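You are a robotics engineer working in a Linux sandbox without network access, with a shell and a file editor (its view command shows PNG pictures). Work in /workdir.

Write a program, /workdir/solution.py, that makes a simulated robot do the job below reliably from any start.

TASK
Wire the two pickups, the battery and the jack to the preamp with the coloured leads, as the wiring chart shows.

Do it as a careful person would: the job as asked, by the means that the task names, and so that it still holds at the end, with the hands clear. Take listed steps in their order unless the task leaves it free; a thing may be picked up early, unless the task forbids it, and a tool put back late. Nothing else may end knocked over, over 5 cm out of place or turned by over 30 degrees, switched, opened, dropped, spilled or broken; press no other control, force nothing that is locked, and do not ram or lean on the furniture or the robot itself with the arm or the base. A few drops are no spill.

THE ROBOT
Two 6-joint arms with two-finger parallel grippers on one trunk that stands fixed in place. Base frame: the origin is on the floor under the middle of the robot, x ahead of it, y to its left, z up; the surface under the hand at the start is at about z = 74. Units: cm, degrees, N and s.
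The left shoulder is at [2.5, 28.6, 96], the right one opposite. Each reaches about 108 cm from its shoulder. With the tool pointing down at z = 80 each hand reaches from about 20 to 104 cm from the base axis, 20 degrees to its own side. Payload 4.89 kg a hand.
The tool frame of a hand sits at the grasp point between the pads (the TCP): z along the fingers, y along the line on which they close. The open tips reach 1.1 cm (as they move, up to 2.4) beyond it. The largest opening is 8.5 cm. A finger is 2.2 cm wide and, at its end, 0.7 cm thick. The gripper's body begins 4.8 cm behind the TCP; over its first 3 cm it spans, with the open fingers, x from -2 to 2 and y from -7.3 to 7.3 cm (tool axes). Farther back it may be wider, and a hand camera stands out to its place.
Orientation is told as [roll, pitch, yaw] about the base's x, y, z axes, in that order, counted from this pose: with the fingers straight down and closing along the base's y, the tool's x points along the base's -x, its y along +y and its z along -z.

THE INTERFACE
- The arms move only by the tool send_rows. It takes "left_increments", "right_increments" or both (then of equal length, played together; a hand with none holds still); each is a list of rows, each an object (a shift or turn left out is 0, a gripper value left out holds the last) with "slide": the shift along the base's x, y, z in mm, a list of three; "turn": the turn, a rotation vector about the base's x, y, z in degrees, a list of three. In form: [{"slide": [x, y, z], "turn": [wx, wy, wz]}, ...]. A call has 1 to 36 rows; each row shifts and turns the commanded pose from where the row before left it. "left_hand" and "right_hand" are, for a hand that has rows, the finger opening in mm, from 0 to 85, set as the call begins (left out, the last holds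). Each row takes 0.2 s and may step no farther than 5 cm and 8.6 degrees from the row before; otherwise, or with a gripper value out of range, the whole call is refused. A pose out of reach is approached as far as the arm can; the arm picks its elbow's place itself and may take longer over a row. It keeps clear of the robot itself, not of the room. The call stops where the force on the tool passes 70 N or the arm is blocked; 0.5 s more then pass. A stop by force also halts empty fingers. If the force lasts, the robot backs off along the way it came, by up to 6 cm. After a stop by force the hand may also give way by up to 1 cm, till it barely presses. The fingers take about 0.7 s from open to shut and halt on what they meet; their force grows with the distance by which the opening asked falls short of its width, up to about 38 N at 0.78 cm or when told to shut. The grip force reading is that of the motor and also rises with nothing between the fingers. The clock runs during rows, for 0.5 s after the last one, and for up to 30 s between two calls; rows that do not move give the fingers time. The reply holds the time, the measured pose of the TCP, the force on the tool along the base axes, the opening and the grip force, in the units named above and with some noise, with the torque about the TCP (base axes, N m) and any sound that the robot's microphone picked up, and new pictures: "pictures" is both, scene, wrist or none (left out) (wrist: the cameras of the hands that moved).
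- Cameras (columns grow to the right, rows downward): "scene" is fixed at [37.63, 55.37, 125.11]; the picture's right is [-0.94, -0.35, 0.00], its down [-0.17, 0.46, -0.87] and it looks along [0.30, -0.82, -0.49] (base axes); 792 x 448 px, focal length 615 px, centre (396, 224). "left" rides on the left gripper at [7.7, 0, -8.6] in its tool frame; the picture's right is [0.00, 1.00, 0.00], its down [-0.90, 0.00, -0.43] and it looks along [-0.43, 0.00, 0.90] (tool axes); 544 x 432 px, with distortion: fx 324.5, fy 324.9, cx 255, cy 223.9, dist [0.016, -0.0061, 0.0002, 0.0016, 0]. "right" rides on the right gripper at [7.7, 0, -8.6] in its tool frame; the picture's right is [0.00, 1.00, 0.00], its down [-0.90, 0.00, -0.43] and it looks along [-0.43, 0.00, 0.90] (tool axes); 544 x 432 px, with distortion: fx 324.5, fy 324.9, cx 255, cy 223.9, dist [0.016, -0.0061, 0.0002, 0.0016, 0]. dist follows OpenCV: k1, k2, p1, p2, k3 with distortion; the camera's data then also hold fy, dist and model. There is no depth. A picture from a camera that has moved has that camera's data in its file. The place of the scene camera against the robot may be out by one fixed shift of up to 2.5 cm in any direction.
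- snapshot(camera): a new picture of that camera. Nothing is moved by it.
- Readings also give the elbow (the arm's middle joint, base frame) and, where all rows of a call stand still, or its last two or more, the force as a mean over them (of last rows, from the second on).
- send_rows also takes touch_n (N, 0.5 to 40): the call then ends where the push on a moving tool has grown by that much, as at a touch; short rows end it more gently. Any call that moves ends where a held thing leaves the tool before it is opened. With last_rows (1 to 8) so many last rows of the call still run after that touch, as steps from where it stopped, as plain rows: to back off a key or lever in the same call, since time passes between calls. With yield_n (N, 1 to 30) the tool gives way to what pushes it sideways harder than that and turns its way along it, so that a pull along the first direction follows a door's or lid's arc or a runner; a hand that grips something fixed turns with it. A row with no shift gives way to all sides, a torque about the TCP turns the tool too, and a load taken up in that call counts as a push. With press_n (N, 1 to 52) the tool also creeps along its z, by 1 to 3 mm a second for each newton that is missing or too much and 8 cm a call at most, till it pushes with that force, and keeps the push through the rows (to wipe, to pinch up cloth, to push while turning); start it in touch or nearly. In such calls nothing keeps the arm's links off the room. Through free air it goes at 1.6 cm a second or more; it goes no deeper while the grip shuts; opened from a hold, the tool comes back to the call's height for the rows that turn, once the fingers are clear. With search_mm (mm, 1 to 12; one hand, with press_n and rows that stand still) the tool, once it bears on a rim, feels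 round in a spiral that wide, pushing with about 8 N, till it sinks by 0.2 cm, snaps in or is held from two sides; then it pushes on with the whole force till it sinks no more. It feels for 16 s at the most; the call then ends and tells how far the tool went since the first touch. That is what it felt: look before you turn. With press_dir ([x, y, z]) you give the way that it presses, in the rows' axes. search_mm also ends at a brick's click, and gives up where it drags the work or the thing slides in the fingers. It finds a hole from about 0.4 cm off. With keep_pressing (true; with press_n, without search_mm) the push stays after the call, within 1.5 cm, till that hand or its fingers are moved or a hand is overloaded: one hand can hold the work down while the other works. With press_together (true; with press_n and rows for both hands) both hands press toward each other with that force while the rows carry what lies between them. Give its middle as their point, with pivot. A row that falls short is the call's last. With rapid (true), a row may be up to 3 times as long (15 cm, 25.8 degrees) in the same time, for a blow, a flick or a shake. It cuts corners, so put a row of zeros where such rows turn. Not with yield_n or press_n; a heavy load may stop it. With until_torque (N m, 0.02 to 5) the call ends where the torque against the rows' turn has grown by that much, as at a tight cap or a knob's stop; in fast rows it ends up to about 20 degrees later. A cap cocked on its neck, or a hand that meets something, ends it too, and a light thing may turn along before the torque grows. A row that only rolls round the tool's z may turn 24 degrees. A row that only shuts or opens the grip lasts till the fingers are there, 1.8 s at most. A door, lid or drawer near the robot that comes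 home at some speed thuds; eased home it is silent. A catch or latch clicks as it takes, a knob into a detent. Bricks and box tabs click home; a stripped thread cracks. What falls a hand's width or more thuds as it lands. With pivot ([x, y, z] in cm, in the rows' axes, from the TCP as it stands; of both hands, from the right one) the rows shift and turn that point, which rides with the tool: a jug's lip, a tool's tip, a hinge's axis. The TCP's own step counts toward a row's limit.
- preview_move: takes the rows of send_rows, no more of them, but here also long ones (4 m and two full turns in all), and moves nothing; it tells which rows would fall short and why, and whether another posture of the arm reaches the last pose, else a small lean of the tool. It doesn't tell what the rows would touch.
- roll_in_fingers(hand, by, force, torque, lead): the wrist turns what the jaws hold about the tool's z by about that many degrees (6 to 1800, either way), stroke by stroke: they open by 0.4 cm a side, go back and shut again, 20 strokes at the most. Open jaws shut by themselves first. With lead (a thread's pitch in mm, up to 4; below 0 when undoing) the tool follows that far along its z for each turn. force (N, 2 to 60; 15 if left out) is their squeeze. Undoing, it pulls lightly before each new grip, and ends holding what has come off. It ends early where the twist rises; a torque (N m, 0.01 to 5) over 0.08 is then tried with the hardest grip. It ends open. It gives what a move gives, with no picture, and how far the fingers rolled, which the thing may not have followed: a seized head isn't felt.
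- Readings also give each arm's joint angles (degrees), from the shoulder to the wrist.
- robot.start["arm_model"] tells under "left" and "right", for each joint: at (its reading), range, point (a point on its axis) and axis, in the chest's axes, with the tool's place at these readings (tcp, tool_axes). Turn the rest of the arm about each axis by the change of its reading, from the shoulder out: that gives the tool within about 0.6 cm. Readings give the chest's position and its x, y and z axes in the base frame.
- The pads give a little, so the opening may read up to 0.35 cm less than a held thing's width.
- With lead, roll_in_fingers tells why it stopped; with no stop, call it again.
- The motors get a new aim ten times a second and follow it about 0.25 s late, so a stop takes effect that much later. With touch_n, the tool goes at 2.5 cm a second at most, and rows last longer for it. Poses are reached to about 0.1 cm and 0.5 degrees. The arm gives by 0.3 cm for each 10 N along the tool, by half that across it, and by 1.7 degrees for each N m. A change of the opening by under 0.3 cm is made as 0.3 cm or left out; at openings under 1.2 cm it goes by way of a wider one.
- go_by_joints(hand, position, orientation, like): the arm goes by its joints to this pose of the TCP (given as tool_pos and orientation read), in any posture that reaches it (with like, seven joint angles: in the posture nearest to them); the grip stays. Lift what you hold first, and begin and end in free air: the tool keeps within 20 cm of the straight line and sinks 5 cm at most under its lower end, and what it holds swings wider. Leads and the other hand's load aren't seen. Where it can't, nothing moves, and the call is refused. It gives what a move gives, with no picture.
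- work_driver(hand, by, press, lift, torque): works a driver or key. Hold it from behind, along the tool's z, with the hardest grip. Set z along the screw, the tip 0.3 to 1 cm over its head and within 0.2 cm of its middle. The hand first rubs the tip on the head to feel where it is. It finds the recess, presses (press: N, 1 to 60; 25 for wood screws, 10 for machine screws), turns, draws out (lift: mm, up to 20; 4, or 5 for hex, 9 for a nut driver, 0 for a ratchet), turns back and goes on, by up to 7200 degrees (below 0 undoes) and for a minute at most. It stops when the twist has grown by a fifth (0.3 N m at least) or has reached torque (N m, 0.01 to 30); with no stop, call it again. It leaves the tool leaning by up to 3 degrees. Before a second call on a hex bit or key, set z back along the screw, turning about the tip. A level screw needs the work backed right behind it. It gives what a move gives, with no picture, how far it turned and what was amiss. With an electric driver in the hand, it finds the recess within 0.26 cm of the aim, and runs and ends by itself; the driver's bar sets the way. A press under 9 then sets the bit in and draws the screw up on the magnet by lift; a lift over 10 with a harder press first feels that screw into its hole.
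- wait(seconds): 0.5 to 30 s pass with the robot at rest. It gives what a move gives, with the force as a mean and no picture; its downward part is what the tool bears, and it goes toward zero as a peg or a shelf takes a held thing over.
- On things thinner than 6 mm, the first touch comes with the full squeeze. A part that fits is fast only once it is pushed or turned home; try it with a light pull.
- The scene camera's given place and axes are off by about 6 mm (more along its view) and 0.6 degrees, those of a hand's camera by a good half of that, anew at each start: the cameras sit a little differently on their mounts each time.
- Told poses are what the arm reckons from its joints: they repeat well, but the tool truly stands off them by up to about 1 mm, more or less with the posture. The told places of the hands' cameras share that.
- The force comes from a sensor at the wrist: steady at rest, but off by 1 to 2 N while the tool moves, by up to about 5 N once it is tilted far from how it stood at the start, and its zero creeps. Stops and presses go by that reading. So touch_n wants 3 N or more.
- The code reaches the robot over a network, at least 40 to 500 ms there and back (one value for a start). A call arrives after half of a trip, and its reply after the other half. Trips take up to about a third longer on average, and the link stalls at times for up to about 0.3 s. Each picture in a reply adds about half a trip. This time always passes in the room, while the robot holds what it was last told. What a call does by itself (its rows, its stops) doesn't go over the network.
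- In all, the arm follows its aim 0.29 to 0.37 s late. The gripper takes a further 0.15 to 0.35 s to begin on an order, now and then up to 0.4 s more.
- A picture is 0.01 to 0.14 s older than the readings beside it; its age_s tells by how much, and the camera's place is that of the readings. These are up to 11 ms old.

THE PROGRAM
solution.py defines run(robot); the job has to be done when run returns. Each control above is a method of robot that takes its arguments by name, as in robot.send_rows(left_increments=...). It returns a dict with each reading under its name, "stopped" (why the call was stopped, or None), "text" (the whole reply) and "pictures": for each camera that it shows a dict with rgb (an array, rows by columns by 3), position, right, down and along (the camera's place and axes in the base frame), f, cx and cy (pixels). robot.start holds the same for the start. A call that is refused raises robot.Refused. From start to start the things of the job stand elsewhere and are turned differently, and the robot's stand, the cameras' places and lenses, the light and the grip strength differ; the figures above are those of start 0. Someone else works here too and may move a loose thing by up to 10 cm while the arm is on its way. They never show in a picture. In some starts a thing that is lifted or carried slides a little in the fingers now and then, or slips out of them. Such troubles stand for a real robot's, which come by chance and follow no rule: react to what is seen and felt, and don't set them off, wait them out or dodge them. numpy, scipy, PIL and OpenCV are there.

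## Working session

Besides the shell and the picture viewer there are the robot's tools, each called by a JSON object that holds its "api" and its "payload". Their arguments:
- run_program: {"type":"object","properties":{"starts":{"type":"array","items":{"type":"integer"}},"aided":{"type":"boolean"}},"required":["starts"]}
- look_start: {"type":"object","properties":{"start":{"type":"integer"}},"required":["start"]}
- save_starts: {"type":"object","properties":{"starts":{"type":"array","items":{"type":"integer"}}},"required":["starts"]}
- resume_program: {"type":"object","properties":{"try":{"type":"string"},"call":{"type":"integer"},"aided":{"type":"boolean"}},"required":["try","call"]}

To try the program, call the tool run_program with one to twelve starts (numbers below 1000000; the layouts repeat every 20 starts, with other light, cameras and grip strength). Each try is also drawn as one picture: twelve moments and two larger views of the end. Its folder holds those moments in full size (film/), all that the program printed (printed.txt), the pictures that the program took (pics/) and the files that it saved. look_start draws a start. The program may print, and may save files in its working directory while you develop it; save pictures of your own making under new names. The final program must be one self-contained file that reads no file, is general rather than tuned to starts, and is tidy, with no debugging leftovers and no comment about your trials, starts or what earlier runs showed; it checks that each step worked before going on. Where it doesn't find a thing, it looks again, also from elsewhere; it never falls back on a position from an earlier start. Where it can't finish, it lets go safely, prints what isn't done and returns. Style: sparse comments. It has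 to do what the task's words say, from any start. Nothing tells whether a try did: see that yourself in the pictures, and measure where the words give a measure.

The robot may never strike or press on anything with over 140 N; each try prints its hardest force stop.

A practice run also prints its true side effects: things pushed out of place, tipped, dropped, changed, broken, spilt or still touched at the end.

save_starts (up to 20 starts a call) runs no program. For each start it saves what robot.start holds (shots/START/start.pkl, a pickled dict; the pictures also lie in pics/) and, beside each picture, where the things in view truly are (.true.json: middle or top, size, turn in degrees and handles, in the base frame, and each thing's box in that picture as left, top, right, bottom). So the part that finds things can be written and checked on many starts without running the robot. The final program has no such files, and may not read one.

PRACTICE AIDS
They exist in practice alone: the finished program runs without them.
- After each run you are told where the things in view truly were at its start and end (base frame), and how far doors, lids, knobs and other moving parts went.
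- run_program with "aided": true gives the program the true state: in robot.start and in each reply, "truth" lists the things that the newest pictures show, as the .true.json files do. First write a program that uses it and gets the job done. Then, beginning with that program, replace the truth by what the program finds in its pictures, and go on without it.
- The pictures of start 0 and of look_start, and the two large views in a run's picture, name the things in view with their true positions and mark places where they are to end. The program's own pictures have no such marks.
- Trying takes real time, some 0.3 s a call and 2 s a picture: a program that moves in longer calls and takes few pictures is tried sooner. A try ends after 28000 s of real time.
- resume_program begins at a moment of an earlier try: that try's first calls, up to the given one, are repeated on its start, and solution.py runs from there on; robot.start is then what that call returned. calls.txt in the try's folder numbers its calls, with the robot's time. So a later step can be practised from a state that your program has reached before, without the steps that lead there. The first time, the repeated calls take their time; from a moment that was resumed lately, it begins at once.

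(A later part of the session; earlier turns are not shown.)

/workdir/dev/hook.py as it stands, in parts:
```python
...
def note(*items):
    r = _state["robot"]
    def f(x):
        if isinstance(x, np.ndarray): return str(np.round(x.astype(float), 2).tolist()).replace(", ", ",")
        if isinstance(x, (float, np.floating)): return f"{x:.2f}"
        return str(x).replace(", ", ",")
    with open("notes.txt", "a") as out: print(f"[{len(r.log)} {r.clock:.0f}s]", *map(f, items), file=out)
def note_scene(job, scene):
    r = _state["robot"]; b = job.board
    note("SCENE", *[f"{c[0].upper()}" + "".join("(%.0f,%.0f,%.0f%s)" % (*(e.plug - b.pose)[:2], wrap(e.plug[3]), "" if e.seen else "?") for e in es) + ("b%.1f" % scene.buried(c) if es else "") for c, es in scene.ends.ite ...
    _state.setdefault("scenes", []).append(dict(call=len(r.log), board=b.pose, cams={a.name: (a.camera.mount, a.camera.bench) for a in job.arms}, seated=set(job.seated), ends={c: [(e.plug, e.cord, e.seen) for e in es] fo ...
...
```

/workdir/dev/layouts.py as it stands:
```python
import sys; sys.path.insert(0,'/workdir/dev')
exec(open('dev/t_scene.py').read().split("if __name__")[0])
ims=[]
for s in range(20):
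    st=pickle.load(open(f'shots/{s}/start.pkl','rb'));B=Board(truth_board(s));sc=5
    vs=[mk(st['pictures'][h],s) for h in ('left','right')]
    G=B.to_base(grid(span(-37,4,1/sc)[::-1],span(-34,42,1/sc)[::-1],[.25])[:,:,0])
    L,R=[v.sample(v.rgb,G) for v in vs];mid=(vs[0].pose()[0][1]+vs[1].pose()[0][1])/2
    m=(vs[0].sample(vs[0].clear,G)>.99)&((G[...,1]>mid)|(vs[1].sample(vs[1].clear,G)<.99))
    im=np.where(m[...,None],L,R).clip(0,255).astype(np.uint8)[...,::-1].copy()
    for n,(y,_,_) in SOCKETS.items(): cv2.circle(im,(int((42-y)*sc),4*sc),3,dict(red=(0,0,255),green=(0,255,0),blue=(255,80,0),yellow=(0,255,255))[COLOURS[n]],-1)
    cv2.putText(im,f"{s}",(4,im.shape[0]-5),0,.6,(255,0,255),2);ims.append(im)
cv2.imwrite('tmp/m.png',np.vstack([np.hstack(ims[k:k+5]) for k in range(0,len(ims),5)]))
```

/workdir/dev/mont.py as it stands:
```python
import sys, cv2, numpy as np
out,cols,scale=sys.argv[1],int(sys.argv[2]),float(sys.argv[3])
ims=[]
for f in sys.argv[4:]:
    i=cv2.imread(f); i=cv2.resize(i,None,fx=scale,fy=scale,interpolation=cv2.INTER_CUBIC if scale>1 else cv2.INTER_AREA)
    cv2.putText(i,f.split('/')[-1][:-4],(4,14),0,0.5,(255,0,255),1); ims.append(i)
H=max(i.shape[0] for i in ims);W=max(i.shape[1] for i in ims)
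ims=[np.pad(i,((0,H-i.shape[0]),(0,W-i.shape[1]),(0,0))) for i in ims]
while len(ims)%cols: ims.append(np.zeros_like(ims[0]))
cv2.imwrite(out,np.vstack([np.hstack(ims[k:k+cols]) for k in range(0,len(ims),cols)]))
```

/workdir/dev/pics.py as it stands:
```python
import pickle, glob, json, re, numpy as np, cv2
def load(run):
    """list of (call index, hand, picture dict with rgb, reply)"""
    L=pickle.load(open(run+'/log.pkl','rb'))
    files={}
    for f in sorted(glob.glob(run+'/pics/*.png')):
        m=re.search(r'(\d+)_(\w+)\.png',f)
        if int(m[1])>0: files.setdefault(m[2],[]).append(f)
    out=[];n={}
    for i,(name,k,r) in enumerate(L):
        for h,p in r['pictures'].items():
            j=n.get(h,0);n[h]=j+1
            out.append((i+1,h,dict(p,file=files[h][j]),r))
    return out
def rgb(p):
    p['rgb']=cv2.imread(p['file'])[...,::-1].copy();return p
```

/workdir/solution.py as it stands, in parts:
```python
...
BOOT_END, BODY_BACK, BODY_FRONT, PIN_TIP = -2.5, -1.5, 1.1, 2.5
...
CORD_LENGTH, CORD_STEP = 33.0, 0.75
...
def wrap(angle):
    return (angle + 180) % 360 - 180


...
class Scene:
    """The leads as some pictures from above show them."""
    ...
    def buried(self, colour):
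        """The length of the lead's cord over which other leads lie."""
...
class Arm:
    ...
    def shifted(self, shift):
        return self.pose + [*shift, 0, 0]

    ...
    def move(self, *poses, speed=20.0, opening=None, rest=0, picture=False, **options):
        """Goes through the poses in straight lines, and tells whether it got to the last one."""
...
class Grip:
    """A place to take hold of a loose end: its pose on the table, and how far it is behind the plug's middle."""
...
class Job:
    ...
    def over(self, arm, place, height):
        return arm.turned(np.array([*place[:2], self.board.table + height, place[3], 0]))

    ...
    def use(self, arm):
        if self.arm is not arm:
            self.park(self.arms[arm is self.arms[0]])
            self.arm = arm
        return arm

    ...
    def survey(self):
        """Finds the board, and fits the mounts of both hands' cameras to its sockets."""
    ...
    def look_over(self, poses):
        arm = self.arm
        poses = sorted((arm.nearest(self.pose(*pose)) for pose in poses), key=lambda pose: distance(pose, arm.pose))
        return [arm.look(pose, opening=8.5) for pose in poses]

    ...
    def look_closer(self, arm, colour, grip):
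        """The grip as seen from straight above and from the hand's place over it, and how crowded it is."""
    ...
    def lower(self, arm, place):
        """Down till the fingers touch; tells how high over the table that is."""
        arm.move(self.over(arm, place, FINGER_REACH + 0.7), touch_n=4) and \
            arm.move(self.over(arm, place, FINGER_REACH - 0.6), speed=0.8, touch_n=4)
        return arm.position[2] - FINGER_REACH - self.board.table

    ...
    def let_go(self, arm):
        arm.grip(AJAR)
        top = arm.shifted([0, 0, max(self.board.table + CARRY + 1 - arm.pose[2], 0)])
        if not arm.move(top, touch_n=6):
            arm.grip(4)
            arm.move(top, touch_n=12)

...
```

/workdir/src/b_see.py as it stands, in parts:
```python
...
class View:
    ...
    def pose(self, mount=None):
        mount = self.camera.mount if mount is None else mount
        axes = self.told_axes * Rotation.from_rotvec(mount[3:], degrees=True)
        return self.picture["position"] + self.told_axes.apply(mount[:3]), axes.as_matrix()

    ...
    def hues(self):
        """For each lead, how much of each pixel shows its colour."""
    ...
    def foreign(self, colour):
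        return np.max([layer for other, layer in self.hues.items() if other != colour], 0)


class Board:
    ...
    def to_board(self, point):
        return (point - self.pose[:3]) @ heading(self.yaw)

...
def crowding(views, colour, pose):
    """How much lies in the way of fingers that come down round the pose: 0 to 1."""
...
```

View /workdir/tmp/m.png

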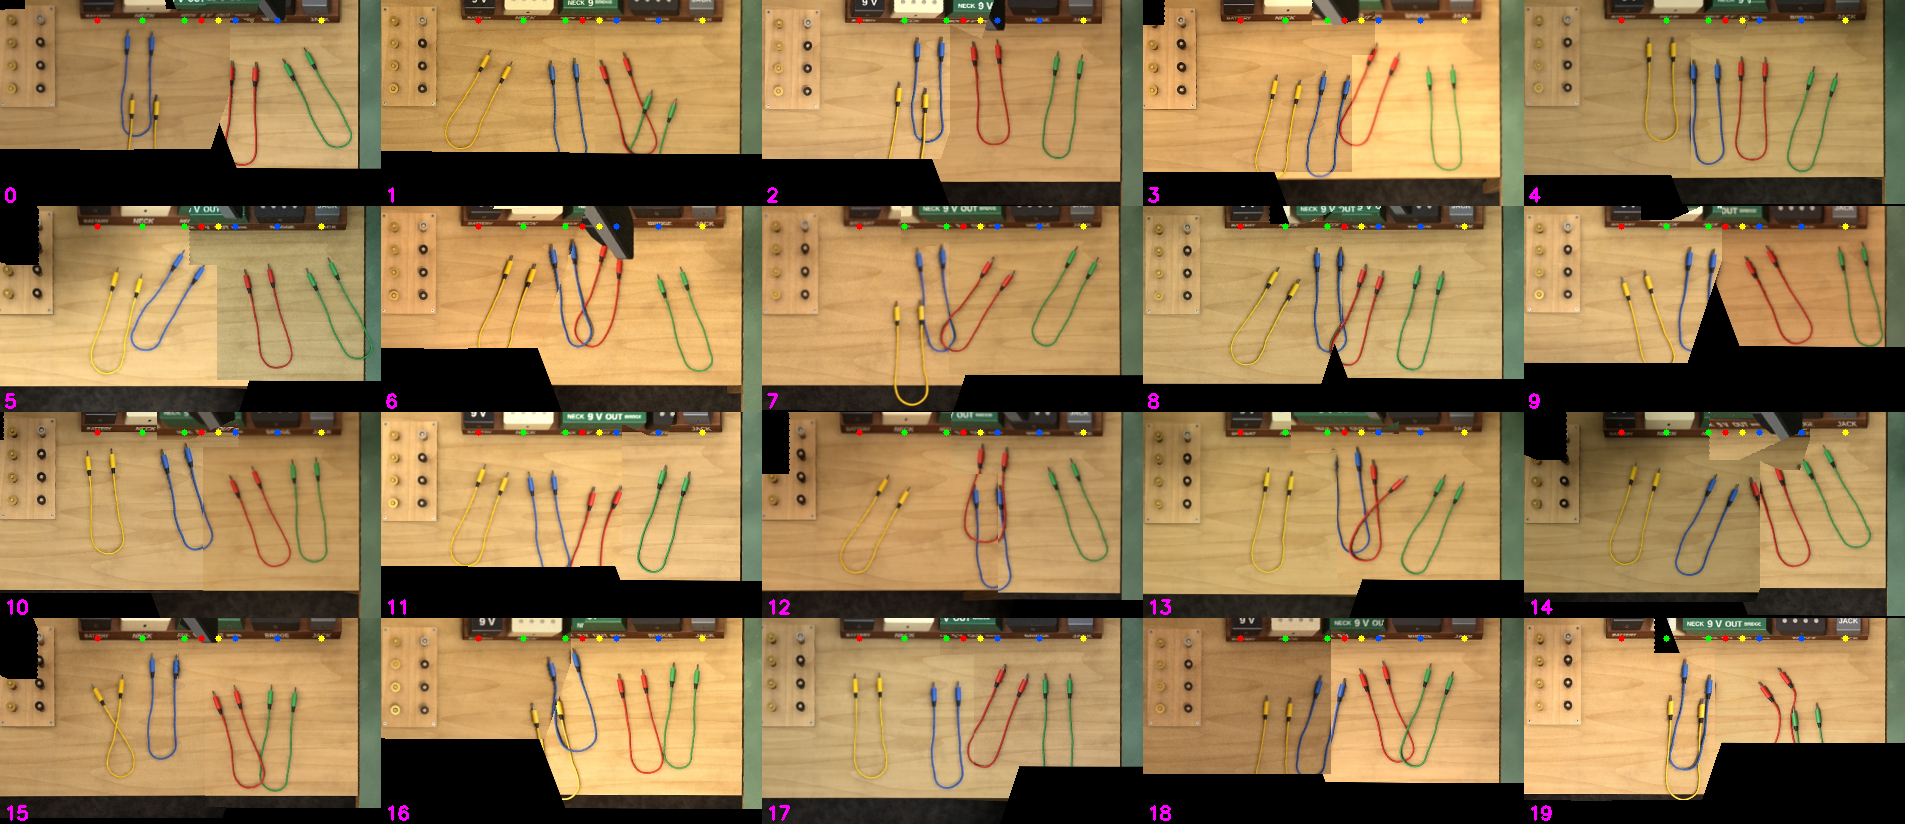

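```bash
cd /workdir
python3 - <<'EOF'
import re
p='/workdir/src/b_see.py';s=open(p).read()
s=s.replace('''        return np.max([layer for other, layer in self.hues.items() if other != colour], 0)
''','''        """How much of each pixel shows another lead. Against the bench, grey looks half blue."""
        return np.max([np.clip(3 * layer - 1.8, 0, 1) if other == "blue" else layer
                       for other, layer in self.hues.items() if other != colour], 0)
''')
open(p,'w').write(s)
EOF
cat > tmp/exp.py <<'EOF'

def _exp(self):
    self.survey()
    def scene():
        s = Scene(self.board, self.look_over([(-21, 14, 34), (-21, -13, 34)]), self.seated); note_scene(self, s); return s
    s = scene()
    for colour in sorted(("red", "green"), key=lambda c: s.buried(c)) + ["blue"]:
        end = s.ends[colour][0]
        opts = [(3 * crowding(s.views, colour, end.cord[k]) + 0.1 * abs(k - 22), k) for k in range(12, 33)]
        cost, k = min(opts)
        note("bend", colour, cost, k)
        rough = Grip(end.cord[k], k * CORD_STEP - BOOT_END)
        if abs(wrap(rough.pose[3])) > 100: rough.pose = rough.pose + [0, 0, 0, 180]
        arm = self.use(self.arms[int(rough.pose[1] < 0)])
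        grip, crowded = self.look_closer(arm, colour, rough)
        if grip is None: continue
        arm.move(self.over(arm, grip.pose, 7.5), opening=1.4, rest=3)
        h = self.lower(arm, grip.pose); arm.grip(0); note("gripped", h, arm.width)
        d = max(self.board.to_board(e.plug[:3])[0] for e in s.ends[colour]) + 23.5
        up = arm.shifted([0, 0, 1.5])
        ok = arm.move(up, up - [d, 0, 0, 0, 0], speed=6, touch_n=7)
        note("pulled", d, ok, arm.width)
        self.let_go(arm)
        s = scene()
Job.run = _exp
EOF
cat src/[a-z]_*.py tmp/exp.py dev/hook.py > solution.py && python3 -m py_compile solution.py
```

```text
(no output)
```

{"api": "run_program", "payload": {"starts": [4,6,13,18], "aided": true}}

```text
start 4: the program ran to its end; ended at 145 s after 51 calls; force stops 0; side effects: none; picture: runs/012_start4/film.png
truly, at the start (base frame, cm): green lead middle [58.6, -9.3, 74.2]; green plug middle [69.8, -10.1, 74.5], turned -106.0 degrees; green plug middle [68.5, -14.7, 74.5], turned -106.0 degrees; red lead middle [60.8, 1.9, 74.2]; red plug middle [71.8, 3.9, 74.5], turned -92.0 degrees; red plug middle [71.6, -0.9, 74.5], turned -92.0 degrees; yellow lead middle [64.3, 19.7, 74.2]; yellow plug middle [75.2, 22.2, 74.5], turned -89.0 degrees; yellow plug middle [75.3, 17.4, 74.5], turned -89.0 degrees; blue lead middle [60.3, 10.8, 74.2]; blue plug middle [71.2, 13.4, 74.5], turned -89.0 degrees; blue plug middle [71.3, 8.6, 74.5], turned -89.0 degrees; knurled ring nut middle [67.4, 38.5, 75.8], turned 90.0 degrees; brass washer middle [67.4, 44.1, 75.7], turned 90.0 degrees; knurled ring nut middle [71.8, 38.5, 75.8], turned 90.0 degrees; brass washer middle [71.8, 44.1, 75.7], turned 90.0 degrees
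truly, at the end (base frame, cm): green lead middle [46.5, -8.1, 72.9]; green plug middle [58.2, -6.1, 74.5], turned -94.0 degrees; green plug middle [55.9, -13.4, 74.5], turned -96.0 degrees; red lead middle [46.5, 1.8, 73.0]; red plug middle [57.1, 5.4, 74.5], turned -91.0 degrees; red plug middle [57.3, -2.5, 74.5], turned -94.0 degrees; yellow lead middle [64.3, 19.7, 74.2]; yellow plug middle [75.2, 22.2, 74.5], turned -89.0 degrees; yellow plug middle [75.3, 17.4, 74.5], turned -89.0 degrees; blue lead middle [46.5, 10.6, 72.9]; blue plug middle [56.6, 14.4, 74.5], turned -91.0 degrees; blue plug middle [57.7, 7.0, 74.5], turned -94.0 degrees; brass base plate middle [63.3, -61.5, 76.6], turned -90.0 degrees; alnico bar middle [70.8, -61.5, 75.8], turned -90.0 degrees
51 calls 26 pictures 4 scenes

start 6: the program ran to its end; ended at 155 s after 51 calls; force stops 0; side effects: none; picture: runs/012_start6/film.png
truly, at the start (base frame, cm): green lead middle [55.0, -19.4, 74.2]; green plug middle [64.6, -13.6, 74.5], turned -71.0 degrees; green plug middle [66.1, -18.2, 74.5], turned -71.0 degrees; red lead middle [59.7, -0.8, 74.2]; red plug middle [71.7, -2.2, 74.5], turned -105.0 degrees; red plug middle [68.5, -5.3, 74.5], turned -94.0 degrees; yellow lead middle [57.2, 18.1, 74.2]; yellow plug middle [68.2, 16.7, 74.5], turned -110.0 degrees; yellow plug middle [66.6, 12.2, 74.5], turned -110.0 degrees; blue lead middle [60.1, 4.0, 74.4]; blue plug middle [70.4, 7.9, 74.5], turned -80.0 degrees; blue plug middle [71.3, 3.8, 74.5], turned -85.0 degrees; knurled ring nut middle [66.8, 33.5, 75.8], turned 90.0 degrees; knurled ring nut middle [62.4, 33.5, 75.8], turned 90.0 degrees; knurled ring nut middle [71.2, 33.5, 75.8], turned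 90.0 degrees; brass washer middle [66.8, 39.1, 75.7], turned 90.0 degrees
truly, at the end (base frame, cm): green lead middle [41.7, -20.6, 72.9]; green plug middle [50.6, -14.6, 74.5], turned -82.0 degrees; green plug middle [53.7, -22.8, 74.5], turned -85.0 degrees; red lead middle [41.1, -0.3, 72.5]; red plug middle [52.8, -0.3, 74.5], turned -97.0 degrees; red plug middle [49.3, -6.9, 74.5], turned -107.0 degrees; yellow lead middle [57.2, 18.1, 74.2]; yellow plug middle [68.2, 16.7, 74.5], turned -110.0 degrees; yellow plug middle [66.6, 12.2, 74.5], turned -110.0 degrees; blue lead middle [41.4, 3.7, 72.8]; blue plug middle [51.2, 8.3, 74.5], turned -88.0 degrees; blue plug middle [52.7, 1.1, 74.6], turned -87.0 degrees; brass base plate middle [58.3, -66.5, 76.6], turned -90.0 degrees; alnico bar middle [65.8, -66.5, 75.8], turned -90.0 degrees
51 calls 26 pictures 4 scenes

start 13: the program ran to its end; ended at 159 s after 51 calls; force stops 0; side effects: none; picture: runs/012_start13/film.png
truly, at the start (base frame, cm): green lead middle [60.1, -9.7, 74.2]; green plug middle [70.6, -12.6, 74.5], turned -117.0 degrees; green plug middle [69.2, -16.4, 74.5], turned -115.0 degrees; red lead middle [62.5, 1.2, 74.5]; red plug middle [73.3, 0.5, 74.5], turned 95.0 degrees; red plug middle [70.9, -4.3, 74.5], turned 43.0 degrees; yellow lead middle [61.6, 22.0, 74.2]; yellow plug middle [72.8, 22.8, 74.5], turned -98.0 degrees; yellow plug middle [72.1, 18.1, 74.5], turned -98.0 degrees; blue lead middle [64.7, 5.1, 74.2]; blue plug middle [75.4, 8.5, 74.5], turned -85.0 degrees; blue plug middle [75.9, 3.7, 74.5], turned -85.0 degrees; knurled ring nut middle [67.4, 38.5, 75.8], turned 90.0 degrees; brass washer middle [67.4, 44.1, 75.7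], turned 90.0 degrees; knurled ring nut middle [71.8, 38.5, 75.8], turned 90.0 degrees; brass washer middle [71.8, 44.1, 75.7], turned 90.0 degrees
truly, at the end (base frame, cm): green lead middle [47.5, -8.0, 73.2]; green plug middle [59.5, -7.3, 74.5], turned -100.0 degrees; green plug middle [56.3, -14.0, 74.5], turned -100.0 degrees; red lead middle [47.1, 0.6, 72.6]; red plug middle [57.3, 0.4, 74.5], turned 95.0 degrees; red plug middle [56.7, -2.5, 74.5], turned 65.0 degrees; yellow lead middle [61.6, 22.0, 74.2]; yellow plug middle [72.8, 22.8, 74.5], turned -98.0 degrees; yellow plug middle [72.1, 18.1, 74.5], turned -98.0 degrees; blue lead middle [46.4, 4.8, 72.9]; blue plug middle [56.3, 9.3, 74.5], turned -87.0 degrees; blue plug middle [57.9, 1.5, 74.5], turned -92.0 degrees; knurled ring nut middle [67.4, 38.5, 75.8], turned 90.0 degrees; brass base plate middle [63.3, -61.5, 76.6], turned -90.0 degrees; knurled ring nut middle [71.8, 38.5, 75.8], turned 90.0 degrees; knurled ring nut middle [76.2, 38.5, 75.8], turned 90.0 degrees
51 calls 26 pictures 4 scenes

start 18: the program ran to its end; ended at 161 s after 51 calls; force stops 0; side effects: none; picture: runs/012_start18/film.png
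truly, at the start (base frame, cm): green lead middle [57.8, -3.7, 74.4]; green plug middle [69.0, -4.9, 74.5], turned -105.0 degrees; green plug middle [67.5, -9.4, 74.5], turned -108.0 degrees; red lead middle [58.4, 2.4, 74.2]; red plug middle [68.0, 8.1, 74.5], turned -72.0 degrees; red plug middle [69.5, 3.6, 74.5], turned -75.0 degrees; yellow lead middle [51.8, 26.3, 74.2]; yellow plug middle [62.9, 27.7, 74.5], turned -95.0 degrees; yellow plug middle [62.5, 23.0, 74.5], turned -95.0 degrees; blue lead middle [55.9, 17.5, 74.2]; blue plug middle [67.1, 17.1, 74.5], turned -104.0 degrees; blue plug middle [65.9, 12.5, 74.5], turned -104.0 degrees; knurled ring nut middle [62.4, 43.5, 75.8], turned 90.0 degrees; knurled ring nut middle [66.8, 43.5, 75.8], turned 90.0 degrees; knurled ring nut middle [71.2, 43.5, 75.8], turned 90.0 degrees; brass washer middle [62.4, 49.1, 75.7], turned 90.0 degrees
truly, at the end (base frame, cm): green lead middle [41.2, -3.2, 72.7]; green plug middle [51.9, -2.5, 74.5], turned -105.0 degrees; green plug middle [51.2, -9.4, 74.5], turned -103.0 degrees; red lead middle [41.4, 1.8, 73.1]; red plug middle [51.0, 7.3, 74.5], turned -81.0 degrees; red plug middle [52.8, 0.3, 74.6], turned -84.0 degrees; yellow lead middle [51.8, 26.3, 74.2]; yellow plug middle [62.9, 27.7, 74.5], turned -95.0 degrees; yellow plug middle [62.5, 23.0, 74.5], turned -95.0 degrees; blue lead middle [41.5, 18.1, 72.9]; blue plug middle [52.7, 20.2, 74.5], turned -96.0 degrees; blue plug middle [51.4, 13.1, 74.5], turned -96.0 degrees; brass base plate middle [58.3, -56.5, 76.6], turned -90.0 degrees; alnico bar middle [65.8, -56.5, 75.8], turned -90.0 degrees
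51 calls 26 pictures 4 scenes
```

```bash
cd /workdir; for s in 4 6 13 18; do python3 dev/scenes.py runs/012_start$s 0 4; cp tmp/m.png tmp/e$s.png; grep -E "bend|closer|gripped|pulled" runs/012_start$s/notes.txt | cut -c1-120; done; python3 dev/mont.py tmp/m.png 1 1 tmp/e4.png tmp/e6.png tmp/e13.png tmp/e18.png
```

```text
[16 43s] bend red 0.00 22
[18 49s] closer red 19.00 [-27.73,-3.71,0.25,-79.06] 0.12 0.00
[22 57s] gripped -0.02 0.28
[23 64s] pulled 13.83 True 0.28
[27 74s] bend green 0.00 22
[30 85s] closer green 19.00 [-29.54,-11.4,0.25,51.19] 0.03 0.00
[34 92s] gripped 0.03 0.28
[35 98s] pulled 11.81 True 0.28
[39 108s] bend blue 0.00 22
[42 120s] closer blue 19.00 [-28.18,4.23,0.25,-58.31] 0.04 0.00
[46 128s] gripped -0.03 0.28
[47 134s] pulled 13.30 True 0.28
[16 44s] bend green 0.00 22
[19 56s] closer green 19.00 [-28.08,-22.69,0.25,-54.49] 0.13 0.00
[23 64s] gripped 0.04 0.28
[24 70s] pulled 13.00 True 0.28
[28 81s] bend red 0.50 17
[30 87s] closer red 15.25 [-22.42,-1.9,0.25,-36.99] 0.12 0.00
[34 95s] gripped 0.05 0.28
[35 104s] pulled 18.73 True 0.28
[39 114s] bend blue 0.22 24
[42 127s] closer blue 20.50 [-23.8,2.74,0.25,-73.49] 0.04 0.00
[46 135s] gripped 0.01 0.28
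[47 144s] pulled 18.35 True 0.28
[16 46s] bend red 0.30 25
[18 53s] closer red 21.25 [-25.82,-3.13,0.25,94.5] 0.12 0.98
[22 62s] gripped 0.01 0.27
[23 69s] pulled 15.21 True 0.27
[27 81s] bend green 0.00 22
[30 92s] closer green 19.00 [-27.47,-10.69,0.25,43.0] 0.06 0.00
[34 101s] gripped -0.04 0.27
[35 108s] pulled 12.56 True 0.27
[39 119s] bend blue 0.00 22
[42 132s] closer blue 19.00 [-23.68,-1.85,0.25,-56.0] 0.07 0.55
[46 140s] gripped 0.02 0.27
[47 148s] pulled 17.86 True 0.27
[16 46s] bend green 0.50 27
[19 58s] closer green 22.75 [-25.09,-14.0,0.25,321.65] 0.16 0.00
[23 66s] gripped 0.04 0.26
[24 74s] pulled 15.92 True 0.26
[28 86s] bend red 0.00 22
[31 98s] closer red 19.00 [-25.08,-8.85,0.25,89.65] 0.06 0.00
[35 107s] gripped 0.01 0.26
[36 116s] pulled 16.67 True 0.26
[40 128s] bend blue 0.00 22
[42 135s] closer blue 19.00 [-27.89,8.26,0.25,-82.1] 0.12 0.00
[46 143s] gripped 0.02 0.26
[47 150s] pulled 14.01 True 0.26
```

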